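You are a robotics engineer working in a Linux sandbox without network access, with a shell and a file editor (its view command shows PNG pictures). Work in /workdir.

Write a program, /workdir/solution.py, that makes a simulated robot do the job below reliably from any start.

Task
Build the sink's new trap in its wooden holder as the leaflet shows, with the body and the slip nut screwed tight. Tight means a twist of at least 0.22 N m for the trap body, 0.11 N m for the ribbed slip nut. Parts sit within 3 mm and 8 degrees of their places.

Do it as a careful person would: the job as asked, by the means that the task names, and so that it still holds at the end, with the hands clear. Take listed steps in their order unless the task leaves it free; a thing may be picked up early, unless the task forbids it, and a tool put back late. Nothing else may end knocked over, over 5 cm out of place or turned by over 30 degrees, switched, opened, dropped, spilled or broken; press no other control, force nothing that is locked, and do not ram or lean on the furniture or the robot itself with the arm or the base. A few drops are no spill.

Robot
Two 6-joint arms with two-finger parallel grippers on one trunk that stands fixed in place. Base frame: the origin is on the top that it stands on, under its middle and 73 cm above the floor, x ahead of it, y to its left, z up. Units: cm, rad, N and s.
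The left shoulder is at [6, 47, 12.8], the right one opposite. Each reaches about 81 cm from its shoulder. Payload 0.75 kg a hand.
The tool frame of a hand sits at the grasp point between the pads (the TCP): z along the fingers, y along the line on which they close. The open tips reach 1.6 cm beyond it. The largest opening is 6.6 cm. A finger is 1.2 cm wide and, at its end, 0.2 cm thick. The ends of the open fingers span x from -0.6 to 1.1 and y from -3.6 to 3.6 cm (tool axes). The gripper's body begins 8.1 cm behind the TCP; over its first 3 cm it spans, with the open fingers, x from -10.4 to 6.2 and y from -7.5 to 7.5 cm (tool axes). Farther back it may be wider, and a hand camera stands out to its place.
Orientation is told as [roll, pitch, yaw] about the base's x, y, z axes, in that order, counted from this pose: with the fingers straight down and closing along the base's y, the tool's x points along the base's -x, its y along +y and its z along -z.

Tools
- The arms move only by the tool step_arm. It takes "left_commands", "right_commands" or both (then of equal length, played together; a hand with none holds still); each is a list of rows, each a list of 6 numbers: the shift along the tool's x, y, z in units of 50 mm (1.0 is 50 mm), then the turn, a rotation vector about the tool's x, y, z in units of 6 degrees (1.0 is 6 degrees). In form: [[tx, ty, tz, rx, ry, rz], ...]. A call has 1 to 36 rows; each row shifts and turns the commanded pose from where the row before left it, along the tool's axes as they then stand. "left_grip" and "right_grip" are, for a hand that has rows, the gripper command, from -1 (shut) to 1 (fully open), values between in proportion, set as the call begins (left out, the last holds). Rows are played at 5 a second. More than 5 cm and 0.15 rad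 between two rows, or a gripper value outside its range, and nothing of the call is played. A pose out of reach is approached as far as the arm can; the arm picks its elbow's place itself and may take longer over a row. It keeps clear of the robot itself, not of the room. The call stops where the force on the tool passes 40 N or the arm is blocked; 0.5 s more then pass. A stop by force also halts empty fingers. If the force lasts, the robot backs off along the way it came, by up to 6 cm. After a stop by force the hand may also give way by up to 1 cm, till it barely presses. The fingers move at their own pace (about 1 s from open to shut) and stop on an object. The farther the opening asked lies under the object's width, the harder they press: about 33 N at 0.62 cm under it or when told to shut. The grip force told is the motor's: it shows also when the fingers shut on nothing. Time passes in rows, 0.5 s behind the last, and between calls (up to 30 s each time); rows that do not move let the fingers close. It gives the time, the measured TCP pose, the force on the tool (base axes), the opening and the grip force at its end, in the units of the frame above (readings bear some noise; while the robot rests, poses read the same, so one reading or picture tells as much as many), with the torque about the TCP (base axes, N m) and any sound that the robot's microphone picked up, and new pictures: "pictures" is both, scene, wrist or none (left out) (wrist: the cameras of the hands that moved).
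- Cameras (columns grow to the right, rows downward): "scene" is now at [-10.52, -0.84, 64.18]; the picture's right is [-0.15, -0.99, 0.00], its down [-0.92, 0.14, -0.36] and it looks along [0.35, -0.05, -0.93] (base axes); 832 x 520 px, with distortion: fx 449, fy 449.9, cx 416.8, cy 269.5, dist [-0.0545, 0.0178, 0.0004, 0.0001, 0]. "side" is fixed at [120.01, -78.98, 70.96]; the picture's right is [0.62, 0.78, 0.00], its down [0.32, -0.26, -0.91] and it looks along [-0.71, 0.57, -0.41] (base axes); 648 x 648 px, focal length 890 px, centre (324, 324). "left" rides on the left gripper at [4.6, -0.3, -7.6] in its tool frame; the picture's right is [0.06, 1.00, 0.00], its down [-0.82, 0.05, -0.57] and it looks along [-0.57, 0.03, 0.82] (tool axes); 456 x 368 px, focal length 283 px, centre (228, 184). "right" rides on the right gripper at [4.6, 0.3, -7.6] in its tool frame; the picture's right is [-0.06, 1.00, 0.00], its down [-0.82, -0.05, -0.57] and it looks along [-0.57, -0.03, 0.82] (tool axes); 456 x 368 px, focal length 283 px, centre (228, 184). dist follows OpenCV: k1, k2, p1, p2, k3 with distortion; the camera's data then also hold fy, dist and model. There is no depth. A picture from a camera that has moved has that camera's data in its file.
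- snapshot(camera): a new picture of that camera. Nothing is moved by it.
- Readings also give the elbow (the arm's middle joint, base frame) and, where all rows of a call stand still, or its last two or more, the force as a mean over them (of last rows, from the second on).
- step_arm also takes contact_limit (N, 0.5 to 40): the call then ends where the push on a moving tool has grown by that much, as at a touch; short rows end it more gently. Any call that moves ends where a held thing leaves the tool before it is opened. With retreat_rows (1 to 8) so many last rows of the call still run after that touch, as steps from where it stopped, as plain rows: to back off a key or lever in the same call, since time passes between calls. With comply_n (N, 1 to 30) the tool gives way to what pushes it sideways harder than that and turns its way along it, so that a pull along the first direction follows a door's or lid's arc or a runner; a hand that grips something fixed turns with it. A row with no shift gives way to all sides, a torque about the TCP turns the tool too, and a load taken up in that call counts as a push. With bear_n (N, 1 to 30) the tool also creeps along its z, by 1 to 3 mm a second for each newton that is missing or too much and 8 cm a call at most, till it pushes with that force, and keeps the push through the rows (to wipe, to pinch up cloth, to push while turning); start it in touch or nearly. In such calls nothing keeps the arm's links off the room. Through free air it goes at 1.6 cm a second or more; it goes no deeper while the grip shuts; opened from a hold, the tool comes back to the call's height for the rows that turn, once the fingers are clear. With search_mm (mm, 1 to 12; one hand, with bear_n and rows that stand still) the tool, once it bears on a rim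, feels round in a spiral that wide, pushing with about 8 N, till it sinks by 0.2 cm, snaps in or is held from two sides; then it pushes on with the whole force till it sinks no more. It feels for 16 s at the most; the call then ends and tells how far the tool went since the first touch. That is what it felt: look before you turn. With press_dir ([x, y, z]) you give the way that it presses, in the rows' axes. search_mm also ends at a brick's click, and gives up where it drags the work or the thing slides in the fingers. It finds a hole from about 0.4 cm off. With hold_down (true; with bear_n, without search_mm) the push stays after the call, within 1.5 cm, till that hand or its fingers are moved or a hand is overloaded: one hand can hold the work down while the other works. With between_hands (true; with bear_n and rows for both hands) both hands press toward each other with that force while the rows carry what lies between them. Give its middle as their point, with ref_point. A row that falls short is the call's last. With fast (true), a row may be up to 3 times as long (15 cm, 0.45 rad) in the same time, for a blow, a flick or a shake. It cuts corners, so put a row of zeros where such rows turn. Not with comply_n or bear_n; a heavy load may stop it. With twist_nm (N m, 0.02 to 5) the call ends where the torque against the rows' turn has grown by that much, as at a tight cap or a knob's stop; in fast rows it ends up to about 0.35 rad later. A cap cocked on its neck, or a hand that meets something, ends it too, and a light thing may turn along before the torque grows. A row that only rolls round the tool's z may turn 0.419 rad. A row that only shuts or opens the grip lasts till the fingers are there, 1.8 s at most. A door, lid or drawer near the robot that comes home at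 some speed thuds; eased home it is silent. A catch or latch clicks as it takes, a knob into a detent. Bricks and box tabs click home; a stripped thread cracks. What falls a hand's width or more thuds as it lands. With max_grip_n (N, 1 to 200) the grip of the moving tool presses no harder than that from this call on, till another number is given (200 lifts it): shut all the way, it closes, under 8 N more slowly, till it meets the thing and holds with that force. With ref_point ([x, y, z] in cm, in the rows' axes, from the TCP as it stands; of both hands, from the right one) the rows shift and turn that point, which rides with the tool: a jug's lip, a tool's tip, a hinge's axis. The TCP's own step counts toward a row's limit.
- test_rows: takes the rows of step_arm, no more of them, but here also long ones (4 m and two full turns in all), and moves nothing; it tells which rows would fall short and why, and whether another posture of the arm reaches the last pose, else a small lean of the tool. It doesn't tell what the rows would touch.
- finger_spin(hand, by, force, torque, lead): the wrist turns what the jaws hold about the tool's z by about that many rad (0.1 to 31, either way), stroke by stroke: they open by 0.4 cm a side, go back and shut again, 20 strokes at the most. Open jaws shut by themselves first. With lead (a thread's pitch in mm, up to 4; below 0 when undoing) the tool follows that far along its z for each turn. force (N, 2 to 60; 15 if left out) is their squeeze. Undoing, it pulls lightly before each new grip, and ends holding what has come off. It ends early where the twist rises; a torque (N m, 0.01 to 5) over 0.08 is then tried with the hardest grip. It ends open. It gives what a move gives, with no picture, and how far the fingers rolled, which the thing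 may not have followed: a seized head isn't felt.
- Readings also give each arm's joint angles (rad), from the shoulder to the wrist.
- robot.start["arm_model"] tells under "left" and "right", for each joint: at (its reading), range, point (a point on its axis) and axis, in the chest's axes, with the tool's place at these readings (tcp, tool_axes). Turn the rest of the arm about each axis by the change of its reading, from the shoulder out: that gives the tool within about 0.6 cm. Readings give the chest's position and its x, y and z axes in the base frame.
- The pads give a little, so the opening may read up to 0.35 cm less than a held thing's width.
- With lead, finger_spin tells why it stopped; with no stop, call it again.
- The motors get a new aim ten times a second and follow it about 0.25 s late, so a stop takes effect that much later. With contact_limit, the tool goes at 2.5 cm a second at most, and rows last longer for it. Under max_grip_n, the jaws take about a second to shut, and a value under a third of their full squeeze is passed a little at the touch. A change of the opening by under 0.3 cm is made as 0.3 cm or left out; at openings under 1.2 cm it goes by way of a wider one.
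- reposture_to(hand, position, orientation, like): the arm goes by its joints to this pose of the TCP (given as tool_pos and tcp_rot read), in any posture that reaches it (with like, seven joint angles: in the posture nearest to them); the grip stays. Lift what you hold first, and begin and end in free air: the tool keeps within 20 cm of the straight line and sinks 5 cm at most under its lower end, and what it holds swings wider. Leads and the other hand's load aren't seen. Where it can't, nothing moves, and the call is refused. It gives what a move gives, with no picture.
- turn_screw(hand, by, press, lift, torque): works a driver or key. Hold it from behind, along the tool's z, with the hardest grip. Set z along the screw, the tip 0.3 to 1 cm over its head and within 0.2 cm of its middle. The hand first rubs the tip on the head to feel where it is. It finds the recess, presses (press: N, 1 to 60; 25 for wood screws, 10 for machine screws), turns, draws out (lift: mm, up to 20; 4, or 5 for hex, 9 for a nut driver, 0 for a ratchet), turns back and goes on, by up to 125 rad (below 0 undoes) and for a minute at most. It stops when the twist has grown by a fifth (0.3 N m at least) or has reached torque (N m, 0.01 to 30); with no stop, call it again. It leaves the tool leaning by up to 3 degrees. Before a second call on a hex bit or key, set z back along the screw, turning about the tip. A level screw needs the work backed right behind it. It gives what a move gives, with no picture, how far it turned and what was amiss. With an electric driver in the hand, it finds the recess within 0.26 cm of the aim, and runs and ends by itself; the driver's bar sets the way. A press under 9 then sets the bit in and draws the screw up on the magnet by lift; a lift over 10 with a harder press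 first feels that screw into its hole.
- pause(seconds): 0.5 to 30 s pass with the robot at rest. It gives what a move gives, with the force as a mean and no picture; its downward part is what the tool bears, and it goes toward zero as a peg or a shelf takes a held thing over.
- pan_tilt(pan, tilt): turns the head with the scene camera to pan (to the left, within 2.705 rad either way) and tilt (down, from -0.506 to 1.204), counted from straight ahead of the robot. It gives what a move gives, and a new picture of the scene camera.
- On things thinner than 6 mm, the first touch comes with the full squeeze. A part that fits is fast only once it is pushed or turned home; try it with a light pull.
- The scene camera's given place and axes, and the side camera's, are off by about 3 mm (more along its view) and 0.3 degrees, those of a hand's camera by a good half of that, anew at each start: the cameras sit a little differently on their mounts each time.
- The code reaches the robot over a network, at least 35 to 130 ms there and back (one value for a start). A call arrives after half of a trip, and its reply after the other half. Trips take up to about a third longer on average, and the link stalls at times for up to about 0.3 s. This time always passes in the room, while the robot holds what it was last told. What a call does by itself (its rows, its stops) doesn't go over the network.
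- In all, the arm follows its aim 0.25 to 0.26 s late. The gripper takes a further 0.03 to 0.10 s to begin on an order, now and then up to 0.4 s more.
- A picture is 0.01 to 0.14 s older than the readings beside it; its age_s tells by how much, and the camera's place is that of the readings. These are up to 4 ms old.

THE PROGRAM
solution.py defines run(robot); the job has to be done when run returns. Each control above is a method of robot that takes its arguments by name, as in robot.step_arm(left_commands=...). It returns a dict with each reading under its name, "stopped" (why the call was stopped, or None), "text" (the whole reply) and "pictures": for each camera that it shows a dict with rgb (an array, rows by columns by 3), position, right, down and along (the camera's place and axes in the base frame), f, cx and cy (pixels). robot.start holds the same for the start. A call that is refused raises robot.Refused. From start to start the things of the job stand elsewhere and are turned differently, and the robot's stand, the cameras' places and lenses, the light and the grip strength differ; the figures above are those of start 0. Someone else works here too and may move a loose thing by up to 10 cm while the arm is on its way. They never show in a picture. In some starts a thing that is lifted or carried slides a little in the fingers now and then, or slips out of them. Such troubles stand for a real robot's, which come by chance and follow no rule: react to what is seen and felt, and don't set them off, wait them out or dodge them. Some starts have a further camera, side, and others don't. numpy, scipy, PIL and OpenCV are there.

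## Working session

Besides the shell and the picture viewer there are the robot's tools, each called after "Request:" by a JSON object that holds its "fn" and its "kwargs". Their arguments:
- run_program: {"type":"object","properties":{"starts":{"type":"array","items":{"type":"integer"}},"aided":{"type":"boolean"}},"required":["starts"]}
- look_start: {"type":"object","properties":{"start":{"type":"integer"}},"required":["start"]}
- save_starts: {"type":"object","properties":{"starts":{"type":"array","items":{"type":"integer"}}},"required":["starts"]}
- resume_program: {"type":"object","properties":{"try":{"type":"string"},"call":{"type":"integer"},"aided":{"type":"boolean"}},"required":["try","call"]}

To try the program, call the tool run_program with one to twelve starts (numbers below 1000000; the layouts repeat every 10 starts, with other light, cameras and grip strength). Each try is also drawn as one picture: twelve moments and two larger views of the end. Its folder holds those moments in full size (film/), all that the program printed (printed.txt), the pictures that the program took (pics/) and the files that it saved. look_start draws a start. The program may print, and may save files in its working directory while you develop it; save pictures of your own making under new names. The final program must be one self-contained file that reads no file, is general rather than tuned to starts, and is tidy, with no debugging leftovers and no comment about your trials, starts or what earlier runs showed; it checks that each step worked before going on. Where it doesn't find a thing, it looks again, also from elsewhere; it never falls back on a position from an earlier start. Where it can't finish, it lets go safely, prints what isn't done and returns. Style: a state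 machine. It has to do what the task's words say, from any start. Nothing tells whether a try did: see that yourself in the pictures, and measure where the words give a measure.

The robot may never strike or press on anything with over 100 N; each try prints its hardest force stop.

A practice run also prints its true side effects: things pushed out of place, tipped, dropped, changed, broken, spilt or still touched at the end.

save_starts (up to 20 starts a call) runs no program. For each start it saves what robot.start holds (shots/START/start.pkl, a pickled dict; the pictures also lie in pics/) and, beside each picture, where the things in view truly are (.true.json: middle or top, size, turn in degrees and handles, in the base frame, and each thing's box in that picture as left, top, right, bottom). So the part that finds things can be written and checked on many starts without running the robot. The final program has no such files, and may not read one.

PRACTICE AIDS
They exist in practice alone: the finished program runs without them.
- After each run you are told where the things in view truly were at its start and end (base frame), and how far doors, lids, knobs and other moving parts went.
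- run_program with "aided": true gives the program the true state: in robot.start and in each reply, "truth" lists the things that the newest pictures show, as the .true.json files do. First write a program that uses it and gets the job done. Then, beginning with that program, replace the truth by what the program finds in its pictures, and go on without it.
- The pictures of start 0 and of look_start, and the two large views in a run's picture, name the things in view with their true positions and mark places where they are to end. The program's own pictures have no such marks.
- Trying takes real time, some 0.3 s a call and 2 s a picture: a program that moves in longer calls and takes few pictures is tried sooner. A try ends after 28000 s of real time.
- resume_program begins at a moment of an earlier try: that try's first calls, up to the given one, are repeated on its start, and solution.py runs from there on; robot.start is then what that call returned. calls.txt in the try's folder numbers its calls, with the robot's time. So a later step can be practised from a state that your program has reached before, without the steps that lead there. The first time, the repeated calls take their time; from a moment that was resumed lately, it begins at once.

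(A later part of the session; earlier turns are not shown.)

```bash
cd /workdir/dev; cat s70_plan.py s30_view.py; cat dev0.py dev1.py
```

```text
# ---------------------------------------------------------------- planning


class Grip:
    """A way to take a part: the tool's axes, and its offset from the part's origin."""

    def __init__(self, body, axes, offset, opening=FULL_OPENING):
        self.body, self.axes, self.offset, self.opening = body, axes, offset, opening

    def pose(self, above=0.0):
        return pose(self.body.frame[:3, 3] + self.offset + UP * above, self.axes)

    def leaning(self, angle):
        """The same grip with the hand leant back about the pads, which takes the arm farther."""
        axes = self.axes @ leaning(angle)
        return Grip(self.body, axes, self.offset + (self.axes - axes) @ PAD + UP * 0.3 * abs(angle), self.opening)


def leaning(angle):
    """The turn, in the tool's axes, that leans the hand toward its camera's side."""
    return turn([0.0, -angle, 0.0])


def rightings(name, axis):
    """For a part with this axis in the tool's frame: the tilts at which the hand can set it down, each with its lean."""
    held, period = math.atan2(axis[0], -axis[2]), math.pi * (1 if name in TWO_ENDED else 2)
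    ways = [(tilt, wrap(side * tilt - held, period)) for tilt in [0.0, *FALLS[name]] for side in ((1, -1) if tilt else (1,))]
    return [(tilt, angle) for tilt, angle in ways if -0.75 < angle < 1.05]


class Planner:
    """Chooses poses and ways on which a hand and its load keep clear of everything."""

    ROLLS = np.arange(-5, 6) * 0.5
    LEANS = (0.0, 0.17, 0.34, 0.5)
    HOVER = 6.5
    ELBOW_OVERHANG = 8.0

    def __init__(self, bench):
        self.bench = bench
        self.shunned = []

    def clearance(self, hand, tools, opening=None, but=()):
        """The least clearance at these poses of the tool. A wall may stand not far beyond the table's edge."""
        points = hand_points(hand.opening if opening is None else opening)
        over_table = min(carry(tool, points[points[:, 2] < -3])[:, 2].min() for tool in tools)
        if hand.held:
            points = np.vstack([points, carry(hand.held.frame, hand.held.corners)])
        elbows = np.array([hand.arm.shoulder + hand.arm.to_elbow(tool) for tool in tools])
        overhang = distance(self.bench.table, elbows[:, :2]).max()
        return min(self.bench.clearance(np.vstack([carry(tool, points) for tool in tools]), but),
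                   self.ELBOW_OVERHANG - overhang, over_table)

    def room(self, hand, tools, opening=None, but=()):
        """That clearance, or less than zero if one of the poses is out of reach."""
        return self.clearance(hand, tools, opening, but) if all(map(hand.arm.reaches, tools)) else -1.0

    def route(self, hand, goal, start=None):
        """The shortest way to the goal with room enough, as a list of poses, or None."""
        arm, start = hand.arm, hand.pose if start is None else start
        ends = [start[:3, 3], goal[:3, 3]]
        rolls = [arm.roll(start), arm.roll(goal)]
        wanted = min(2.0, 0.85 * min(self.clearance(hand, [start]), self.room(hand, [goal])))
        heights = (12.0, 17.0, 22.0, 27.0)
        overs = [[arm.upright(np.r_[end[:2], max(height, end[2])], roll) for height in heights]
                 for end, roll in zip(ends, rolls)]
        middles = [arm.upright(spot + UP * height, roll) for spot in lattice((6, 30), (-30, 30), 6.0).reshape(-1, 3)
                   for height in heights for roll in {0.0, rolls[1]}]
        ways = [[]] + [[via] for via in overs[0] + overs[1] + middles] + [list(pair) for pair in zip(*overs)]
        ways += [[overs[0][0], via, overs[1][0]] for via in middles]

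        def length(way):
            return sum(norm(b[:3, 3] - a[:3, 3]) + 2.0 for a, b in zip([start] + way, way + [goal]))

        def is_clear(a, b):
            count = int(norm(b[:3, 3] - a[:3, 3]) / 2 + abs(arm.roll(b) - arm.roll(a)) * 4) + 2
            return self.clearance(hand, arm.between(a, b, np.linspace(0, 1, count)[1:])) >= wanted

        for way in sorted(ways, key=length):
            if wanted > 0 and all(self.room(hand, [via]) >= wanted for via in way):
                if all(is_clear(a, b) for a, b in zip([start] + way, way + [goal])):
                    return way + [goal]
        return None

    def best_of(self, hand, options, least=0.4):
        """Of (score, room, poses, choice), the best choice that the hand can get to and through."""
        def merit(option):
            return option[0] - 2.0 * sum(norm(twist_between(option[2][0], tool) * TURN_WEIGHT) < 14 for tool in self.shunned)

        for _, _, poses, choice in sorted((option for option in options if option[1] > least), key=merit, reverse=True)[:10]:
            way = self.route(hand, poses[0])
            if way and hand.can_go(*way, *poses[1:]):
                return choice
        return None

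    def leans(self, hand, part):
        """The leans of the hand with which it reaches well enough to put this part in its place."""
        tool = hand.arm.upright(self.bench.axis(part.mouth + part.grip + 3.0), 0.0)
        return [angle for angle in self.LEANS if hand.arm.spare_reach(tool @ pose(axes=leaning(angle))) > 3.0]

    def standing_grips(self, hand, body):
        """Grips from above, as (merit, grip). The seal is taken by its wall, where it juts out if it is on its rest."""
        part, spot, rest = PARTS[body.name], body.frame[:3, 3], self.bench.things.get("rest")
        turns = [hand.arm.upright(spot, roll)[:3, :3] for roll in self.ROLLS]
        if body.name == "seal" and rest and spot[2] > 0.9 and rest.clearance(spot[None]) < 1.0:
            turns = [about_z(heading(rest.frame) + side * math.pi / 2) @ FINGERS_DOWN for side in (-1, 1)]
        turns = [turn_onto(UP, body.frame[:3, 2]) @ axes for axes in turns]
        if body.name == "seal":
            grips = [Grip(body, axes, axes @ (-0.35, side * SEAL_WALL, -part.grip), 1.4) for axes in turns for side in (-1, 1)]
        else:
            grips = [Grip(body, axes, axes @ (-0.05 if part.twist else -0.3, 0.0, -part.grip)) for axes in turns]
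        far_enough = self.leans(hand, part)
        return [(-4.0 * angle - 5.0 * (angle not in far_enough) - 8.0 * self.shortfall(grip), grip.leaning(angle))
                for grip in grips for angle in self.LEANS]

    def shortfall(self, grip):
        """How far above their depth the fingertips are stopped by what the part lies on."""
        tips = carry(grip.pose(), [(0.35, side * (grip.opening / 2 + 0.1), 1.6) for side in (-1, 1)])
        return next((lift for lift in np.arange(0.0, 1.0, 0.05) if tips[:, 2].min() + lift >= 0
                     and self.bench.clearance(tips + UP * lift, but=(grip.body.name,)) >= 0), 1.0)

    def fallen_grips(self, hand, body):
        """Grips across a part that has fallen over, as (merit, grip); best are those that let it be set upright."""
        axis, falls = body.frame[:3, 2], FALLS[body.name]
        waist = falls[min(falls, key=lambda tilt: abs(tilt - tilt_of(body.frame)))]
        turns = [about_z(math.atan2(axis[1], axis[0]) + half) @ FINGERS_DOWN for half in (0.0, math.pi)]
        if lean(body.frame) < 0.15:
            turns = [hand.arm.upright(body.frame[:3, 3], roll)[:3, :3] for roll in self.ROLLS]
        grips, opening = [], min(FULL_OPENING, 2 * np.abs(body.corners[:, :2]).max() + 1.6)
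        for upright, angle, aside in itertools.product(turns, np.arange(-0.7, 1.01, 0.1), (0.0, -0.4, 0.4)):
            axes = turn(axis * aside) @ upright @ leaning(angle)
            grip = Grip(body, axes, axis * waist - axes @ (0.3, 0.0, 0.8), opening)
            for tilt, then in rightings(body.name, axis @ axes)[:1]:
                strain = max(abs(angle - 0.15), abs(then - 0.15)) + abs(aside)
                grips.append((-6.0 * tilt - 4.0 * strain - 20.0 * self.shortfall(grip), grip))
        return grips

    def grip_options(self, hand, body):
        options, thin = [], body.name == "seal"
        for merit, grip in self.fallen_grips(hand, body) if fallen(body) else self.standing_grips(hand, body):
            poses = [grip.pose(self.HOVER), grip.pose(self.HOVER / 2), grip.pose(0.7 * thin)]
            room = self.room(hand, poses, grip.opening, but=(body.name, "rest" if thin else None))
            score = min(room, 2.5) + 0.5 * min(hand.arm.spare_reach(poses[0]), 4.0) - 0.4 * abs(hand.arm.roll(poses[0]))
            options.append((score + merit, room, [poses[0], poses[-1]], grip))
        return options

    def grip_for(self, hand, body):
        return self.best_of(hand, self.grip_options(hand, body), least=0.25)

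    def putting_options(self, hand, seat, above):
        """Ways to bring the held part down onto a seat, each with the turn about the seat's axis as its choice."""
        options = []
        for yaw in np.arange(12) * math.pi / 6:
            if hand.held.name != "cup" or abs(wrap(yaw, math.pi / 3)) < 0.01:
                tool = seat @ pose(axes=about_z(yaw)) @ inverse(hand.held.frame)
                room = self.room(hand, [raised(tool, above), raised(tool, above / 2), tool], but=self.bench.stack + ["holder"])
                score = min(room, 2.5) + 0.5 * min(hand.arm.spare_reach(raised(tool, above)), 4.0)
                options.append((score - 0.6 * abs(hand.arm.roll(tool)), room, [raised(tool, above), tool],
                                pose(axes=about_z(yaw))))
        return options

    def free_spot(self, hand):
        """A roomy place on the table at which to set the held part down as upright as can be, as the part's pose.

        If it has to lie, it is laid across the arm, for the hand leans farthest to the sides.
        """
        arm, held = hand.arm, hand.held
        spots = [spot for spot in lattice((-6, 36), (-42, 42), 3.0).reshape(-1, 3)
                 if distance(self.bench.table, spot[:2]) < -9 and 24 < norm((spot - arm.shoulder)[:2]) < 52]
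        rings = [circle(16) * radius + UP * height for radius, height in ((3.0, 0.3), (7.0, 0.3), (15.0, 9.0))]
        scores = np.array([np.mean([self.bench.clearance(ring + spot) for ring in rings]) - 0.02 * norm(spot - hand.pose[:3, 3])
                           for spot in spots])
        for tilt, angle in rightings(held.name, held.frame[:3, 2]):
            options = []
            for index, roll in itertools.product(np.argsort(-scores)[:24], self.ROLLS):
                axes = arm.upright(spots[index], roll)[:3, :3] @ leaning(angle) @ held.frame[:3, :3]
                seat = pose(spots[index]) @ resting(held.name, axes)
                tools = [raised(seat, above) @ inverse(held.frame) for above in (4.0, 0.4)]
                room = self.room(hand, tools)
                score = scores[index] + min(room, 2.5) + 0.5 * min(arm.spare_reach(tools[0]), 4.0)
                options.append((score - (2.0 * abs(abs(roll) - 1.5) if tilt else 0.6 * abs(roll)), room, tools, seat))
            seat = self.best_of(hand, options, least=0.8)
            if seat is not None:
                return seat
        return None

    def viewpoint(self, hand, body, back, over, roll=0.0):
        """A pose for the tool, about so far back from the body and over its foot, from which its camera sees it well."""
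        options = []
        for turned, farther in itertools.product(self.ROLLS, (0.0, 3.0, 6.0, 10.0, 14.0)):
            tool = hand.arm.upright(body.frame[:3, 3] + UP * (over + 0.5 * farther), turned)
            tool[:3, 3] += tool[:3, 0] * (back + farther)
            room = self.room(hand, [tool])
            if room > 2.0:
                view = hand.carry_view(copy.copy(hand.camera), tool)
                edges = carry(body.frame, body.edges(view.eye, 1.0)[0])
                seen = view.sees(edges, self.bench.bodies(but=(body.name,))).mean()
                options.append((4 * seen - abs(turned - roll) - 0.15 * farther, room, [tool], tool))
        return self.best_of(hand, options)

    def fingertips_at(self, hand, spot, across):
        """An upright pose with the shut fingertips at this spot of the stack, closing about along the given way."""
        options = []
        for side, off in itertools.product((-1, 1), (0.0, -0.3, 0.3)):
            axes = about_z(math.atan2(across[1], across[0]) + side * math.pi / 2 + off) @ FINGERS_DOWN
            tool = pose(spot - axes @ (0.35, 0.0, 1.6), axes)
            room = self.room(hand, [raised(tool, 5.0), tool], but=self.bench.stack + ["holder"])
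            options.append((-abs(hand.arm.roll(tool)) - 3 * abs(off), room, [raised(tool, 5.0), tool], tool))
        return self.best_of(hand, options)

    def stroke(self, hand, spot):
        """The longest run of wrist rolls with room for them at this spot, from its first to its last."""
        rolls = np.arange(2.4, -2.41, -0.2)
        clear = [self.room(hand, [hand.arm.upright(spot, roll + beyond) for beyond in (0.1, -0.3)], FULL_OPENING,
                           but=self.bench.stack) > 1.0 for roll in rolls]
        runs = [[roll for roll, _ in run] for free, run in itertools.groupby(zip(rolls, clear), lambda pair: pair[1]) if free]
        run = max(runs, key=len, default=[0.4, -0.4])
        return run[0], run[-1]


# ---------------------------------------------------------------- pictures


class View:
    """A picture with its camera; frame holds the picture's right, down and along as columns.

    doubt is the covariance of that frame, and riders are bodies, in the camera's frame, that block its sight.
    """

    def __init__(self, picture):
        left, _, right = np.linalg.svd(np.array([picture["right"], picture["down"], picture["along"]], float).T)
        self.frame = pose(picture["position"], left @ right)
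        self.focal = np.array([picture["f"], picture.get("fy", picture["f"])])
        self.centre = np.array([picture["cx"], picture["cy"]]) - 0.5
        self.dist = np.array(picture.get("dist", np.zeros(5)), float)
        self.rgb = np.asarray(picture["rgb"], np.float32)
        self.size = np.array(self.rgb.shape[1::-1])
        self.smooth = cv2.GaussianBlur(self.rgb, (0, 0), 0.6)
        self.light = cv2.GaussianBlur(255 * (self.rgb / 255) ** 2.2, (0, 0), 0.6)
        self.slopes = None
        self.doubt = spread()
        self.riders = []

    @property
    def eye(self):
        return self.frame[:3, 3]

    def project(self, points):
        local = (points - self.eye) @ self.frame[:3, :3]
        flat = (local[..., :2] / np.maximum(local[..., 2:], 1e-3)).clip(-1.6, 1.6)
        if self.dist.any():
            k1, k2, p1, p2, k3 = self.dist
            x, y = flat[..., 0], flat[..., 1]
            rr = x * x + y * y
            gain = 1 + rr * (k1 + rr * (k2 + rr * k3))
            flat = np.stack([x * gain + 2 * p1 * x * y + p2 * (rr + 2 * x * x),
                             y * gain + p1 * (rr + 2 * y * y) + 2 * p2 * x * y], -1)
        return flat * self.focal + self.centre

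    def shows(self, points, border=3.0):
        pixels = self.project(points)
        return (((points - self.eye) @ self.frame[:3, 2] > 1.0)
                & (pixels > border).all(-1) & (pixels < self.size - 1 - border).all(-1))
< truncated lines 264-314 >
...ngents)) - pixels)
        return pixels, np.stack([along[..., 1], -along[..., 0]], -1)

    def match(self, pixels, normals):
        """How well edges of these directions lie at these pixels, as a mean over the last but one axis."""
        field = self.sample(self.slope_field(), pixels)
        fit = (field[..., 0] * (normals[..., 0] ** 2 - normals[..., 1] ** 2)
               + field[..., 1] * 2 * normals[..., 0] * normals[..., 1])
        return (fit * ((pixels > 0) & (pixels < self.size - 1)).all(-1)).mean(-1)

    def find_edges(self, pixels, normals, reach):
        """For each pixel the offset along its normal to the likeliest edge, and that edge's weight."""
        offsets = np.arange(-reach - 1.5, reach + 1.75, 0.5)
        along = np.stack([-normals[:, 1], normals[:, 0]], -1)
        spots = pixels[:, None] + offsets[None, :, None] * normals[:, None]
        rows = [self.sample(self.light, spots + side * along[:, None]) for side in (-1.2, 0.0, 1.2)]
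        profile = sum(rows) / 3
        across = np.linalg.norm(profile[:, 4:] - profile[:, :-4], axis=2) / 2
        sideways = np.linalg.norm(rows[2] - rows[0], axis=2)[:, 2:-2] / 2.4
        before, here, after = across[:, :-2], across[:, 1:-1], across[:, 2:]
        places = offsets[3:-3] + 0.25 * (after - before) / np.maximum(2 * here - before - after, 1e-3)
        gain = 2.2 * ((profile[:, 3:-3].mean(2) + 1.0) / 255) ** 0.545
        strength = here / gain
        weights = strength ** 2 / (strength ** 2 + 25.0)
        weights *= (here >= before) & (here > after) & (strength > 2.0) & (sideways[:, 1:-1] < 0.5 * here + gain)
        best = np.argmax(weights * np.exp(-0.5 * (places.clip(-99, 99) / (0.6 * reach)) ** 2), axis=1)
        index = np.arange(len(pixels))
        return np.where(weights[index, best] > 0, places[index, best], 0.0), weights[index, best]


# ---------------------------------------------------------------- dev helpers
import pickle as _pk, time as _time
np.set_printoptions(suppress=True, linewidth=200, precision=2)
_f = open('log.txt', 'w')
def say(*a): _f.write(' '.join(str(x) for x in a)+'\n'); _f.flush()
NAMES={'trap cup':'cup','black seal':'seal','inlet pipe':'pipe','red washer':'washer','steel waste fitting':'fitting','trap body':'body','ribbed slip nut':'nut','seal rest':'rest'}
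def true_frame(t):
    c=np.array(t['centre'],float); a=math.radians(t['yaw'])
    c[2]=t['foot_top_z'][0]
    if t['name']=='trap body': c[:2]-=1.25*np.array([math.cos(a),math.sin(a)])
    return pose(c,about_z(a))
def overlay(v,bodies,occ=(),sc=2):
    im=cv2.resize(v.rgb[:,:,::-1].astype(np.uint8),None,fx=sc,fy=sc,interpolation=cv2.INTER_CUBIC)
    for b in bodies:
        P,T=v.outline(b,list(bodies)+list(occ),5)
        if not len(P): continue
        px,n=v.trace(b.frame,P,T); o,w=v.find_edges(px,n,2.0)
        for p,oo,ww in zip(px,o,w):
            col=(0,255,0) if ww>0 and abs(oo)<0.7 else (0,0,255)
            cv2.circle(im,(int((p[0]+.5)*sc*16-8),int((p[1]+.5)*sc*16-8)),14,col,-1,cv2.LINE_AA,4)
    return im
_n=[0]
def shot(tag,v,bodies,occ=()):
    _n[0]+=1; cv2.imwrite('o%03d_%s.jpg'%(_n[0],tag),overlay(v,bodies,occ),[cv2.IMWRITE_JPEG_QUALITY,90]); return _n[0]
def tw(t): return 'mm %s deg %s'%(np.round(t[:3]*10,1),np.round(np.degrees(t[3:]),1))
def brief(r,h):
    keys=[k for k in r if k not in ('text','pictures','truth','time','stopped') and not k.startswith(('left_','right_','chest','head')) and 'joints allow' not in k]
    return 't%.1f F%s T%s w%.2f g%.0f stop=%s %s'%(r['time'],r[h+'_wrist_force'],r[h+'_ft_torque'],r[h+'_width'],r[h+'_grasp_force'],r['stopped'],{k:r[k] for k in keys})
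class Rec:
    """records calls"""
    def __init__(s,robot): s._r=robot; s.start=robot.start; s.Refused=robot.Refused; s.log=[]
    def __getattr__(s,n):
        f=getattr(s._r,n)
        def g(**k):
            r=f(**k); s.log.append((n,k,{a:b for a,b in r.items() if a!='pictures'})); return r
        return g
    def dump(s,extra=None): _pk.dump(({k:v for k,v in s.start.items() if k!='pictures'},s.log,extra),open('rec.pkl','wb'))
# ---- dev wrapper: logging, checkpoints, resume
import io as _io, os as _os, traceback as _tb, builtins as _bi
_T0=_time.time(); _G=globals()
def print(*a): _bi.print(*a); say('!!',*a)
class Counted:
    def __init__(s,robot,n=0): s._r=robot; s.start=robot.start; s.Refused=robot.Refused; s.n=n; s.t=robot.start.get('time',0); s.truth={}; s.last=None
    def __getattr__(s,k):
        f=getattr(s._r,k)
        def g(**kw):
            s.n+=1; r=f(**kw); s.t=r.get('time',s.t); s.last=r
            for t in r.get('truth',[]): s.truth[NAMES.get(t['name'],t['name'])]=t
            if r.get('stopped'): say('      STOP',s.n,r['stopped'][:150])
            if k=='test_rows' and 'short' in r['text']: say('      test',r['text'][:200])
            for key in r:
                if 'sound' in key or 'heard' in key: say('      SOUND',s.n,key,r[key])
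            return r
        return g
def _pid(o):
    if isinstance(o,Counted): return 'robot'
    if isinstance(o,type) and _G.get(o.__name__) is o and o.__module__==Job.__module__: return 'cls:'+o.__name__
    if isinstance(o,list):
        for k,v in SHAPES.items():
            if o is v: return 'shape:'+k
    if isinstance(o,np.ndarray) and o.size>50000: return 'big'
def _dump(job,state,path):
    p=_pk.Pickler(open(path,'wb')); p.persistent_id=_pid; p.dump((job,state))
def _load(path,robot):
    u=_pk.Unpickler(open(path,'rb')); u.persistent_load=lambda i:robot if i=='robot' else None if i=='big' else _G[i[4:]] if i.startswith('cls:') else SHAPES[i[6:]]
    return u.load()
_look=Bench.look; _tag=['']
def _look2(s,hand):
    t0=_time.process_time(); p0=hand.pose; v=_look(s,hand); bs=[b for b in s.things.values() if b.seen>=8]; txt=''
    if hand.held:
        h=hand.held; txt='[%s %.2f/%d at %s ax %s] '%(h.name,h.support,h.seen,h.frame[:3,3],np.degrees(h.frame[:2,2]).round(1))
        r=v.riders; v.riders=r[:1]; n=shot(_tag[0],v,bs+[Body(h.name,h.pieces,v.frame@inverse(hand.mount)@h.frame)],s.bodies()); v.riders=r
    else: n=shot(_tag[0],v,bs,s.bodies())
    d=twist_between(p0,hand.pose)
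    say('   look',n,hand.side[0],txt+' '.join('%s %.2f/%d'%(b.name,b.support,b.seen) for b in bs),'| d %.1fmm %.1fdeg'%(norm(d[:3])*10,math.degrees(norm(d[3:]))),'%.1fs'%(_time.process_time()-t0))
    return v
Bench.look=_look2
def _wrap(cls,name,fmt):
    f=getattr(cls,name)
    def g(s,*a,**k):
        t0=_time.process_time(); r=f(s,*a,**k); m=fmt(s,a,r,_time.process_time()-t0)
        if m: say('     ',m)
        return r
    g.__name__=name; setattr(cls,name,g)
_trace=[]
_sh=Hand.shift
def _shift(s,*a,**k):
    r=_sh(s,*a,**k); _trace.append((s.pose,s.push)); return r
Hand.shift=_shift
def _steps(s,t):
    f=s.held.frame if s.held else np.eye(4); o=' '.join('(%.1f %.1f %.1f|%.0f)'%(*((p@f-t@f)[:3,3]*10),F) for p,F in _trace[-14:]); _trace.clear(); return o
_wrap(Hand,'lower_to',lambda s,a,r,t:(len(_trace),_trace.clear(),'lower %s mm F%.1f %s'%((-s.miss(a[0])*10).round(1),s.push,'' if r else 'BLOCKED'))[2])
_wrap(Hand,'land',lambda s,a,r,t:'land '+_steps(s,a[0]))
def _sag(s,a,r,t):
    d=twist_between(s.aim,s.reading); b=s.arm.bearing(s.aim[:3,3]); Rz=about_z(-b)
    return 'move %s reach %.0f z %.0f roll %.1f sag %s %s miss %s'%(s.side[0],norm((s.aim[:3,3]-s.arm.shoulder)[:2]),s.aim[2,3],s.arm.roll(s.aim),(Rz@d[:3]*10).round(1),np.degrees(Rz@d[3:]).round(1),(-s.miss(a[-1])*10).round(1))
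_wrap(Hand,'move',_sag)
_wrap(Hand,'open',lambda s,a,r,t:a and a[0]<6 and 'open %.2f w%.2f'%(a[0],s.opening))
_rise=Hand.rise
def _rise2(s,h):
    p=s.pose; r=_rise(s,h); d=twist_between(p,s.pose); Rz=about_z(-s.arm.bearing(p[:3,3])); _trace.clear()
    say('      rise %.1f reach %.0f: %s %s'%(h,norm((p[:3,3]-s.arm.shoulder)[:2]),(Rz@d[:3]*10).round(1),np.degrees(Rz@d[3:]).round(1))); return r
Hand.rise=_rise2
_J=[]; _call=Hand.call
def _call2(s,rows,*a,**k):
    r=_call(s,rows,*a,**k); _J.append(dict(side=s.side,aim=s.aim,reading=s.reading,joints=s.joints,cmd=s.arm.joints_for(s.aim),got=s.arm.joints_for(s.reading),push=s.push,w=s.opening,rows=rows,stopped=r['stopped'],tag=_tag[0],n=s.robot.n)); return r
Hand.call=_call2
def nextparam():
    L=open('/workdir/dev/queue.txt').read().strip().split('\n'); n=int(L[0]); return eval(L[1+len([d for d in _os.listdir('/workdir/runs') if int(d[:3])>n])-1])
_wrap(Bench,'darkness',lambda s,a,r,t:'darkness %.2f'%r)
_wrap(Job,'feel_for_pocket',lambda s,a,r,t:'pocket '+' '.join('%.1f/%.2f|%.0f'%(math.degrees(heading(p)),p[2,3],F) for p,F in _trace))
_wrap(Planner,'grip_for',lambda s,a,r,t:r and 'grip %s lean %.2f roll %.1f %.1fs'%(a[0].side,lean(r.pose()),a[0].arm.roll(r.pose()),t))
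_wrap(Hand,'shut',lambda s,a,r,t:'shut w%.2f'%s.opening)
_wrap(Hand,'find_mount',lambda s,a,r,t:'mount %s %s'%(r,s.mount[:3,3]))
_wrap(Hand,'roll_by',lambda s,a,r,t:'roll %.2f -> %.2f T%.2f F%.1f %s'%(a[0],s.arm.roll(s.pose),s.twist,s.push,(s.pose@s.held.frame)[:3,3]))
_wrap(Planner,'route',lambda s,a,r,t:(r is None or t>1.5) and 'route %s to %s %.1fs'%(r and len(r),a[1][:3,3],t))
_wrap(Bench,'read_yaw',lambda s,a,r,t:'yaw %s %.1f'%(r,math.degrees(heading(s.things[a[1]].frame))%60))
def _found(s,a,r,t):
    shot('scan',a[0].view,[b for b in s.things.values()],s.bodies())
    return 'scan %d -> %s %.1fs'%(_n[0],' '.join('%s %s %.2f'%(b.name,b.frame[:3,3].round(1),b.support) for b in s.things.values()),t)
def _stray(s,a,r,t):
    shot('stray',a[0].view,[b for _,b in r[:1]],s.bodies())
    return 'stray %d -> %s %.1fs'%(_n[0],' | '.join('%.2f %s tilt %.0f h %.0f %.2f/%d'%(l,carry(b.frame,UP*PARTS[b.name].height/2).round(1),math.degrees(tilt_of(b.frame)),math.degrees(math.atan2(b.frame[1,2],b.frame[0,2])),b.support,b.seen) for l,b in r[:3]),t)
_wrap(Bench,'find_stray',_stray)
_fs=Bench.find_stray
def _fs2(s,scan,name):
    _pk.dump(dict(pic=dict(rgb=scan.view.rgb.astype(np.uint8)),view={k:v for k,v in vars(scan.view).items() if k in('frame','focal','centre','dist','size','doubt')},riders=[(b.name,b.frame,[(vars(p)) for p in b.pieces] if b.name=='fingers' else None) for b in scan.view.riders],
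        things={k:(b.frame,b.doubt) for k,b in s.things.items()},fixed=[(b.name,b.frame) for b in s.fixed],table=s.table,stack=s.stack,name=name,truth=_R[0].truth.get(name)),open('stray%03d.pkl'%(_n[0]+1),'wb'))
    return _fs(s,scan,name)
Bench.find_stray=_fs2; _R=[None]
_wrap(Planner,'free_spot',lambda s,a,r,t:'free spot %s %.1fs'%(r is not None and '%s tilt %.0f lean %.2f roll %.1f'%(r[:3,3],math.degrees(tilt_of(r)),lean(r@inverse(a[0].held.frame)),a[0].arm.roll(r@inverse(a[0].held.frame))),t))
_wrap(Bench,'find_parts',_found)
import random as _random
def _drop(job,mode,rng):
    hand=job.hand; part=job.part; p=hand.pose; frac=rng.uniform(0.35,0.9); way=None
    if mode in 'BC':
        seat=pose(job.bench.axis(part.lands)); above=part.mouth-part.lands+3.0
        turned=job.planner.best_of(hand,job.planner.putting_options(hand,seat,above))
        if turned is not None:
            goal=raised(seat,above)@turned@inverse(hand.held.frame); way=job.planner.route(hand,goal)
            if mode=='C':
                hand.move(*way); job.see_hold(); goal=pose((rng.gauss(0,.25),rng.gauss(0,.25),-rng.uniform(0,2)))@goal; way=[goal]; frac=1.0
    if way is None:
        for _ in range(60):
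            goal=pose((rng.uniform(-5,5),rng.uniform(-5,5),rng.uniform(0,4)))@p
            if mode in 'DE': goal=goal@pose(axes=leaning(rng.choice([-0.9,1.1,1.3]) if mode=='E' else rng.choice([-0.6,0.6,0.9])))
            if job.planner.room(hand,[goal])>1.5:
                way=job.planner.route(hand,goal)
                if way and hand.can_go(*way): break
        if mode in 'DE': frac=1.0
        if not way: way=[raised(p,1.0)]
    play=hand.play
    def split(aims,**k):
        n=min(len(aims)-1,max(1,int(len(aims)*frac))); r=play(aims[:n],**k); return r or play(aims[n:]+aims[-1:]*2,opening=min(6.6,hand.opening+1.5),**k)
    hand.play=split
    try: hand.move(*way)
    finally: del hand.play
    hand.open(); hand.shut(part.force); say('   DROP',mode,'from',hand.load[:3,3]); job.feel_hold()
    return job.place
def run(robot):
    R=Counted(robot); state=None; _R[0]=R
    if robot.start.get('time',1)>0.5:
        d,n=open('/workdir/dev/resume.txt').read().split()[:2]; R.n=int(n)
        job,name=_load('/workdir/runs/%s/ck%s.pkl'%(d,n),R); state=getattr(job,name)
        if not hasattr(job,'detours'): job.detours=collections.Counter(); job.guesses=[]
        job.bench.fixed=[Body(b.name,SHAPES[b.name],b.frame) for b in job.bench.fixed]
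        if _os.path.exists('/workdir/dev/patch.py'): 
            env=dict(_G,job=job,state=state); exec(open('/workdir/dev/patch.py').read(),env); state=env['state']
    else: job=Job(R); state=job.survey
    stop=open('/workdir/dev/stop.txt').read().split() if _os.path.exists('/workdir/dev/stop.txt') else []
    plan=open('/workdir/dev/drops.txt').read().split() if _os.path.exists('/workdir/dev/drops.txt') else []
    rng=_random.Random(int(abs(robot.start['left_tool_pos'][0]*100)))
    if not hasattr(job,'dropped'): job.dropped=[]
    while state:
        modes=dict(w.split(':') for w in plan if ':' in w)
        if 'table' in plan and job.todo and (job.name not in modes or job.name in job.dropped and (job.detours[job.name]>8 and not job.hand.held or state==job.place or state==job.pick and job.name!='seal' and tilt_of(job.grip.body.frame)<0.01)):
            if job.hand.held: job.attempt(job.set_down)
            say('== TABLE DONE',job.name,job.detours[job.name],R.truth.get(job.name)); job.todo.pop(0); job.guesses=[]; state=job.choose; continue
        if state==job.place and job.name in modes and job.name not in job.dropped:
            job.dropped.append(job.name); mode=rng.choice(modes[job.name])
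            def drop(): return _drop(job,mode,rng)
            state=job.attempt(drop); continue
        _tag[0]=job.name+'_'+state.__name__
        t=R.truth.get(job.name); b=job.bench.things.get(job.name) if state.__name__!='choose' else None
        if state.__name__=='choose' and job.bench.stack: t=R.truth.get(job.bench.stack[-1]); b=job.bench.things.get(job.bench.stack[-1])
        say('== %s %s call %d t %.0f real %.0f cpu %.0f'%(job.name,state.__name__,R.n,R.t,_time.time()-_T0,_time.process_time()),job.hand.side,
            'est %s %.1fdeg'%((b.frame[:3,3]-job.bench.axis(0)*(b.name in job.bench.stack)),math.degrees(lean(b.frame))) if b else '','true %s yaw %s tilt %s'%(t['centre'],t['yaw'],t['tilt']) if t else '')
        _dump(job,state.__name__,'ck%d.pkl'%R.n)
        if _tag[0] in stop or ('setback' in stop and sum(job.detours.values())>=int(stop[stop.index('setback')+1])): break
        try: state=job.attempt(state)
        except Exception: say(_tb.format_exc()); raise
    _pk.dump(_J,open('joints.pkl','wb'))
    say('END todo',job.todo,'setbacks',dict(job.detours),'calls',R.n,'t %.0f real %.0f'%(R.t,_time.time()-_T0))
```

```bash
cd /workdir/dev; cat s10_geom.py; cat rp.py; cat patch_seal.py; cat last.sh; cat queue.txt; ls ../runs | tail -30
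```

```text
import collections
import contextlib
import copy
import itertools
import math

import cv2
import numpy as np
from scipy.linalg import block_diag
from scipy.spatial import ConvexHull
from scipy.spatial.transform import Rotation

# ---------------------------------------------------------------- geometry
# Lengths are in cm, angles in rad; a pose is a 4 x 4 matrix.

UP = np.array([0.0, 0.0, 1.0])
FINGERS_DOWN = np.diag([-1.0, 1.0, -1.0])


def pose(position=(0.0, 0.0, 0.0), axes=None):
    out = np.eye(4)
    out[:3, 3] = position
    if axes is not None:
        out[:3, :3] = axes
    return out


def turn(vector):
    return Rotation.from_rotvec(vector).as_matrix()


def turn_vector(axes):
    return Rotation.from_matrix(axes).as_rotvec()


def about_z(angle):
    return turn(UP * angle)


def inverse(frame):
    return pose(-frame[:3, :3].T @ frame[:3, 3], frame[:3, :3].T)


def carry(frame, points):
    return np.asarray(points, float) @ frame[:3, :3].T + frame[:3, 3]


def nudged(frame, twist):
    """The frame shifted by twist[:3] and turned about its own origin by twist[3:]."""
    return pose(frame[:3, 3] + twist[:3], turn(twist[3:]) @ frame[:3, :3])


def twist_between(first, second):
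    return np.r_[second[:3, 3] - first[:3, 3], turn_vector(second[:3, :3] @ first[:3, :3].T)]


def wrap(angle, period=2 * math.pi):
    return (angle + period / 2) % period - period / 2


def norm(vector):
    return float(np.linalg.norm(vector))


def unit(vectors):
    return vectors / np.maximum(np.linalg.norm(vectors, axis=-1, keepdims=True), 1e-9)


def heading(frame):
    return math.atan2(frame[1, 0], frame[0, 0])


def lean(frame):
    return math.acos(min(1.0, abs(frame[2, 2])))


def turn_onto(first, second):
    """The least rotation that lays one direction on another."""
    axis = np.cross(first, second)
    return turn(unit(axis) * math.atan2(norm(axis), float(first @ second)))


def lever(arm):
    """Turns a twist about one point into the twist about a point that lies this far from it."""
    out = np.eye(6)
    out[:3, 3:] = np.cross(np.eye(3), arm).T
    return out


def spread(level=0.0, height=0.0, tilt=0.0, yaw=0.0):
    """The covariance of a twist with these standard deviations."""
    return np.diag(np.array([level, level, height, tilt, tilt, yaw]) ** 2 + 1e-10)


def raised(frame, height):
    return pose(frame[:3, 3] + UP * height, frame[:3, :3])


def distance(planes, points):
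    """How far points lie outside a convex block, given by its planes; below zero inside."""
    return (points @ planes[:, :-1].T + planes[:, -1]).max(-1)


def circle(count, start=0.0):
    angles = start + np.arange(count) * 2 * math.pi / count
    return np.c_[np.cos(angles), np.sin(angles), np.zeros(count)]


# ---------------------------------------------------------------- shapes
# A piece gives points on its edges with their tangents, and tells which points it hides from an eye.
# Its bulk lies within its convex blocks, which are spanned by its corners.

SKIN = 0.03
ROOMY = 4.0


def planes_round(points):
    return np.unique(np.round(ConvexHull(points).equations, 5), axis=0)


class Round:
    """A turned piece about z: circular edges (r, z), outlined walls (r, z0, z1), tubes (r_in, r_out, z0, z1)."""

    def __init__(self, rims=(), walls=(), tubes=(), frame=None):
        self.rims, self.walls, self.tubes = rims, walls, tubes
        self.frame = np.eye(4) if frame is None else frame
        rings = [circle(12) * outer * 1.02 + UP * height
                 for _, outer, low, high in tubes for height in np.linspace(low, high, 2 + int((high - low) / 2.5))]
        self.corners = carry(self.frame, np.reshape(rings, (-1, 3)))
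        self.blocks = [planes_round(self.corners)] if tubes else []

    def edges(self, eye, step):
        eye = carry(inverse(self.frame), eye)
        points, tangents = [np.zeros((0, 3))], [np.zeros((0, 3))]
        for radius, height in self.rims:
            out = circle(max(12, int(2 * math.pi * round(radius, 1) / step)))
            points.append(out * radius + UP * height)
            tangents.append(np.cross(UP, out))
        reach, bearing = math.hypot(eye[0], eye[1]), math.atan2(eye[1], eye[0])
        for radius, low, high in self.walls:
            if reach > 1.15 * radius:
                count = max(2, int(round(high - low, 1) / step))
                heights = low + (high - low) * (np.arange(count) + 0.5) / count
                for side in (-1, 1):
                    foot = circle(1, bearing + side * math.acos(radius / reach)) * radius
                    points.append(foot + heights[:, None] * UP)
                    tangents.append(np.tile(UP, (count, 1)))
        return carry(self.frame, np.vstack(points)), np.vstack(tangents) @ self.frame[:3, :3].T

    def hides(self, points, eye):
        back = inverse(self.frame)
        points = carry(back, points)
        ray = carry(back, eye) - points
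        rise = np.where(np.abs(ray[:, 2]) < 1e-6, 1e-6, ray[:, 2])
        nearest = -(points[:, :2] * ray[:, :2]).sum(1) / np.maximum((ray[:, :2] ** 2).sum(1), 1e-9)
        hidden = np.zeros(len(points), bool)

        def reach(share):
            return np.hypot(points[:, 0] + share * ray[:, 0], points[:, 1] + share * ray[:, 1])

        for inner, outer, low, high in self.tubes:
            a, b = (low + SKIN - points[:, 2]) / rise, (high - SKIN - points[:, 2]) / rise
            first, last = np.maximum(np.minimum(a, b), 0.0), np.minimum(np.maximum(a, b), 1.0)
            hidden |= ((first < last) & (reach(np.clip(nearest, first, last)) < outer - SKIN)
                       & (np.maximum(reach(first), reach(last)) > inner + SKIN))
        return hidden


class Flat:
    """A piece with straight edges (pairs of points) and convex blocks (their corners)."""

    def __init__(self, lines=(), blocks=()):
        self.lines = [np.array(line, float) for line in lines]
        self.corners = np.vstack([np.zeros((0, 3))] + list(blocks))
        self.blocks = [planes_round(block) for block in blocks]

    def edges(self, eye, step):
        points, tangents = [np.zeros((0, 3))], [np.zeros((0, 3))]
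        for first, last in self.lines:
            count = max(2, int(round(norm(last - first), 1) / step))
            points.append(first + (last - first) * ((np.arange(count) + 0.5) / count)[:, None])
            tangents.append(np.tile(unit(last - first), (count, 1)))
        return np.vstack(points), np.vstack(tangents)

    def hides(self, points, eye):
        hidden = np.zeros(len(points), bool)
        for planes in self.blocks:
            start = points @ planes[:, :3].T + planes[:, 3] + SKIN
            slope = (eye - points) @ planes[:, :3].T
            share = -start / np.where(np.abs(slope) < 1e-9, 1e-9, slope)
            first = np.where(slope <= -1e-9, share, 0.0).max(1).clip(0.0)
            last = np.where(slope > -1e-9, share, 1.0).min(1).clip(None, 1.0)
            hidden |= first < last
        return hidden


def loop(corners):
    return [(corners[i], corners[(i + 1) % len(corners)]) for i in range(len(corners))]


def hexagon(across_flats, height, start=0.0):
    return circle(6, start) * across_flats / math.sqrt(3) + UP * height


def oblong(length, width, height):
    return np.array([(x * length / 2, y * width / 2, height) for x, y in ((1, 1), (-1, 1), (-1, -1), (1, -1))])


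def prism(lower, upper):
    return Flat(loop(lower) + loop(upper) + list(zip(lower, upper)), [np.vstack([lower, upper])])


class Body:
    """A shape (a list of pieces) at a pose; doubt is the covariance of that pose, as a twist."""

    def __init__(self, name, pieces, frame, doubt=None):
        self.name, self.pieces, self.frame = name, pieces, frame
        self.doubt = spread() if doubt is None else doubt
        self.corners = np.vstack([piece.corners for piece in pieces])
        self.radius = np.linalg.norm(self.corners, axis=1).max(initial=0.0)
        self.support, self.seen = 0.0, 0

    def edges(self, eye, step):
        eye = carry(inverse(self.frame), eye)
        found = [piece.edges(eye, step) for piece in self.pieces]
        return np.vstack([points for points, _ in found]), np.vstack([tangents for _, tangents in found])

    def hides(self, points, eye):
        back = inverse(self.frame)
        points, eye = carry(back, points), carry(back, eye)
        hidden = np.linalg.norm(np.cross(unit(points - eye), eye), axis=1) < self.radius
        if hidden.any():
            hidden[hidden] = np.any([piece.hides(points[hidden], eye) for piece in self.pieces], axis=0)
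        return hidden

    def clearance(self, points):
        """How far the nearest of these points is from it, about."""
        points = carry(inverse(self.frame), points)
        points = points[np.linalg.norm(points, axis=1) < self.radius + ROOMY]
        return min(distance(planes, points).min(initial=ROOMY) for piece in self.pieces for planes in piece.blocks)


exec(open('/workdir/dev/dm.py').read())
def picture_of(d,call):
    calls=[l.split() for l in open(d+'/calls.txt')]
    k=sum(c[3] in('snapshot','pan_tilt') for c in calls[:call])
    return [p for p in sorted(glob.glob(d+'/pics/*.png')) if '000_' not in p][k-1]
class Canned:
    def __init__(s,p): s.p=p
    def snapshot(s,camera): return {'pictures':{camera:loadpic(s.p)}}
    def test_rows(s,**k): return {}
def replay(run,ck,call):
    d='/workdir/runs/'+run; job,_=_load(d+'/ck%d.pkl'%ck,None); J=pickle.load(open(d+'/joints.pkl','rb'))
    for h in job.hands:
        h.robot=Canned(picture_of(d,call))
        for j in J:
            if ck<j['n']<call and j['side']==h.side:
                jj=np.zeros(7); jj[h.arm.used]=j['joints']; s=h.side
                h.read({s+'_tool_pos':j['reading'][:3,3],s+'_tcp_rot':Rotation.from_matrix(j['reading'][:3,:3]@FINGERS_DOWN).as_euler('xyz'),s+'_joint angles':jj,s+'_width':j.get('w',h.opening),s+'_wrist_force':[0,0,0],s+'_ft_torque':[0,0,0]})
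    for b in list(job.bench.things.values())+[h.held for h in job.hands if h.held]: b.pieces=SHAPES[b.name]
    return job
def exp():
    P=nextparam(); say('PARAM',P)
    hand,bench=job.hand,job.bench; guide=bench.things['cup']
    def seat(above=0.0): return guide.frame @ pose(UP*(6.6-guide.frame[2,3]+above))
    turned=job.planner.best_of(hand,job.planner.putting_options(hand,seat(),3.0,bench.stack+['holder']))
    def tool(above=0.0):
        t=seat(above)@turned@inverse(hand.held.frame); side=np.sign(hand.held.frame[1,3])
        t=t@pose(axes=turn([side*math.radians(P.get('tilt',0)),0,0]))
        # keep the gripped wall point where it was
        t0=seat(above)@turned@inverse(hand.held.frame); g=np.array([0.35,0,1.6]); t[:3,3]+=carry(t0,g)-carry(t,g)
        t[:3,3]+=t0[:3,0]*P.get('x',0)+t0[:3,1]*side*P.get('y',0); return t
    job.travel(hand,tool(3.0)); job.see_hold(); hand.lower_to(tool(0.9+math.radians(P.get('tilt',0))*5)); job.see_hold()
    hand.land(tool()); bench.look(hand); say('TRUE',job.robot.truth['seal'])
    b=hand.held; b.frame,hand.held=hand.pose@b.frame,None; bench.things['seal']=b; bench.stack.append('seal'); bench.loosen('seal',5.16)
    hand.open(P.get('open',2.6)); bench.look(hand); t=job.robot.truth['seal']; say('TRUE',t['centre'],t['tilt'])
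    hand.rise(4.0); hand.open(); bench.look(hand); t=job.robot.truth['seal']; say('RESULT',P,t['centre'],t['tilt'])
state=exp
#!/bin/bash
cd /workdir/runs; d=$(ls -d */ | tail -1); echo $d; awk "/$1/{f=1} f" $d/log.txt | grep -v "${2:-zzzz}" | cut -c1-${3:-170}; cat $d/printed.txt | tail -5
52
dict(x=-0.14)
dict(x=0.3)
dict(y=-0.45)
dict(y=0.8,x=-0.5)
041_start107
041_start108
041_start109
042_start111
042_start112
042_start114
042_start120
042_start123
042_start2
043_start123
044_start105
044_start108
045_start130
045_start131
045_start132
045_start133
045_start134
045_start135
046_start133
047_start133
048_start133
049_start133
050_start133
051_start133
052_start133
053_start133
054_start133
055_start133
056_start133
057_start133
```

```bash
cd /workdir/runs; for d in 04[1-5]_*; do echo "--- $d"; awk '/== seal place/{f=1} /== body choose/{f=0} /== seal recover/{f=0} f' $d/log.txt | grep -E "land|== seal check|darkness" | cut -c1-260 | head -6; grep -m1 "== body choose" $d/log.txt | cut -c1-200; done
```

```text
--- 041_start100
      land (0.4 0.5 5.6|2) (0.2 -0.2 3.5|1) (0.3 -0.1 -0.1|2) (-0.5 0.4 -0.4|9)
== seal check call 81 t 118 real 181 cpu 17 right  true [9.0, -10.0] z6.6 yaw 167.0 tilt 2
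      darkness 0.94
== body choose call 86 t 124 real 191 cpu 18 right est [0.03 0.06 5.17] 1.4deg true [9.0, -10.0] z5.2 yaw 166.0 tilt 0
--- 041_start107
      land (0.3 0.5 5.8|3) (0.2 -0.2 3.8|2) (-1.0 -0.5 0.4|3) (-0.3 -0.3 0.1|6) (0.2 0.0 0.1|8)
== seal check call 82 t 126 real 190 cpu 17 right  true [13.9, -5.0] z6.6 yaw 172.0 tilt 1
      darkness 0.94
== body choose call 87 t 133 real 199 cpu 17 right est [-0.01  0.07  5.19] 0.8deg true [14.0, -5.0] z5.2 yaw 173.0 tilt 0
--- 041_start108
      land (-0.1 -0.3 4.4|2) (-0.0 0.6 1.4|1) (-0.3 0.2 1.1|6) (-0.6 -0.1 1.0|8)
== seal check call 92 t 140 real 200 cpu 19 left  true [16.1, -5.0] z6.7 yaw 164.0 tilt 1
      darkness 0.91
== body choose call 97 t 146 real 209 cpu 20 left est [-0.02 -0.09  5.16] 0.2deg true [16.0, -5.1] z5.2 yaw 165.0 tilt 0
--- 041_start109
      land (-0.7 -0.3 6.6|2) (0.5 -0.3 3.7|2) (-0.4 -0.2 1.9|2) (-0.9 0.5 0.7|5) (-1.3 1.1 0.6|7) (-1.5 1.5 0.4|10)
== seal check call 85 t 118 real 179 cpu 15 right  true [13.9, -4.9] z6.6 yaw -9.0 tilt 2
      darkness 0.97
== body choose call 90 t 124 real 187 cpu 16 right est [0.07 0.   5.19] 0.9deg true [14.0, -5.0] z5.0 yaw -8.0 tilt 14
--- 042_start111
      land (0.3 0.5 6.4|2) (0.2 0.7 4.0|3) (0.3 0.6 1.1|3) (0.0 0.2 0.9|7)
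== seal check call 84 t 126 real 176 cpu 18 left  true [16.1, 5.0] z6.6 yaw 2.0 tilt 1
      darkness 0.94
== body choose call 89 t 132 real 184 cpu 19 left est [-0.01 -0.08  5.17] 1.0deg true [16.0, 5.0] z5.2 yaw 3.0 tilt 0
--- 042_start112
      land (0.4 0.0 5.4|2) (0.7 -0.7 2.5|2) (0.5 0.2 0.5|5) (0.7 -0.0 0.4|9)
== seal check call 84 t 126 real 192 cpu 19 left  true [10.9, 10.0] z6.6 yaw -162.0 tilt 1
      darkness 0.91
== body choose call 89 t 133 real 200 cpu 19 left est [-0.05 -0.03  5.21] 0.9deg true [10.9, 10.0] z5.2 yaw -161.0 tilt 0
--- 042_start114
      land (-0.9 0.3 5.6|2) (-0.1 -0.5 4.1|1) (0.2 -0.9 1.8|3) (2.0 -1.4 1.6|10)
== seal check call 100 t 149 real 219 cpu 24 left  true [11.1, -0.2] z6.6 yaw 179.0 tilt 1
      darkness 0.94
== body choose call 105 t 156 real 229 cpu 24 left est [-0.05 -0.05  5.2 ] 0.6deg true [11.0, 0.0] z5.2 yaw 180.0 tilt 0
--- 042_start120
--- 042_start123
--- 042_start2
      land (-0.4 0.5 4.9|2) (-0.3 0.3 3.6|2) (0.1 -0.5 1.1|4) (0.5 -0.7 0.9|12)
== seal check call 92 t 138 real 211 cpu 21 left  true [10.9, 9.9] z6.7 yaw -161.0 tilt 1
      darkness 0.94
== body choose call 97 t 145 real 220 cpu 21 left est [ 0.02 -0.01  5.2 ] 1.3deg true [11.0, 10.0] z5.2 yaw -161.0 tilt 0
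--- 043_start123
--- 044_start105
== body choose call 155 t 320 real 445 cpu 97 left  true [-1.7, 20.8, 3.4] yaw -33.0 tilt 0
--- 044_start108
== body choose call 173 t 336 real 447 cpu 100 left  true [7.1, 23.2, 3.4] yaw -51.0 tilt 0
--- 045_start130
      land (-0.2 0.4 4.1|2) (0.0 0.8 1.8|5) (0.2 0.9 1.8|7)
== seal check call 88 t 125 real 196 cpu 22 right  true [8.9, -9.9, 7.0] yaw -11.0 tilt 1
      darkness 0.94
== body choose call 93 t 131 real 206 cpu 22 right est [-0.03  0.04  5.18] 0.7deg true [9.0, -10.0, 5.4] yaw -12.0 tilt 0
--- 045_start131
      land (-0.5 -0.7 6.6|2) (-0.8 -0.5 4.1|1) (-1.1 0.3 1.9|2) (-0.1 -0.3 1.2|4) (-0.1 -0.6 1.0|9)
== seal check call 84 t 134 real 212 cpu 23 left  true [16.0, 4.9, 6.9] yaw 1.0 tilt 0
      darkness 0.94
== body choose call 89 t 140 real 224 cpu 23 left est [ 0.12 -0.01  5.18] 0.8deg true [16.1, 5.0, 5.4] yaw 1.0 tilt 0
--- 045_start132
      land (-0.8 0.2 4.1|3) (0.6 -0.5 1.1|6) (0.7 -0.5 1.0|8)
== seal check call 84 t 128 real 215 cpu 22 left  true [11.0, 9.9, 7.0] yaw -161.0 tilt 1
      darkness 0.88
== body choose call 89 t 136 real 225 cpu 22 left est [ 0.02 -0.03  5.2 ] 1.3deg true [11.0, 10.0, 5.4] yaw -162.0 tilt 0
--- 045_start133
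      land (0.3 1.2 4.4|-2) (0.3 -0.0 2.6|0) (1.1 -2.5 1.3|3) (1.1 -2.6 1.3|6)
== seal check call 85 t 142 real 231 cpu 24 left  true [16.0, 4.7, 6.9] yaw -165.0 tilt 1
      darkness 0.79
      darkness 0.38
      darkness 0.40
      land (-1.0 -0.5 5.5|4) (-1.2 -0.0 3.3|4) (-0.8 -0.4 1.9|4) (-0.7 -0.6 -0.7|4) (0.5 1.0 -5.0|2)
--- 045_start134
      land (-1.4 1.0 5.0|0) (0.5 -0.9 3.1|1) (1.5 -2.1 1.3|8) (1.5 -1.9 1.3|6)
== seal check call 82 t 126 real 215 cpu 23 left  true [11.0, -0.2, 7.0] yaw -179.0 tilt 1
      darkness 0.55
      darkness 0.57
      darkness 0.29
      land (-0.7 -0.2 8.9|10) (-0.5 -0.4 8.7|13) (-0.4 -0.8 8.6|14)
--- 045_start135
      land (1.4 -0.3 4.2|2) (0.6 -0.4 2.6|4) (0.7 -0.4 2.5|8)
== seal check call 86 t 131 real 222 cpu 25 left  true [16.0, 4.9, 7.1] yaw -168.0 tilt 1
      darkness 0.88
== body choose call 91 t 137 real 232 cpu 25 left est [-0.09 -0.08  5.21] 1.3deg true [15.9, 4.9, 5.4] yaw -167.0 tilt 0
```

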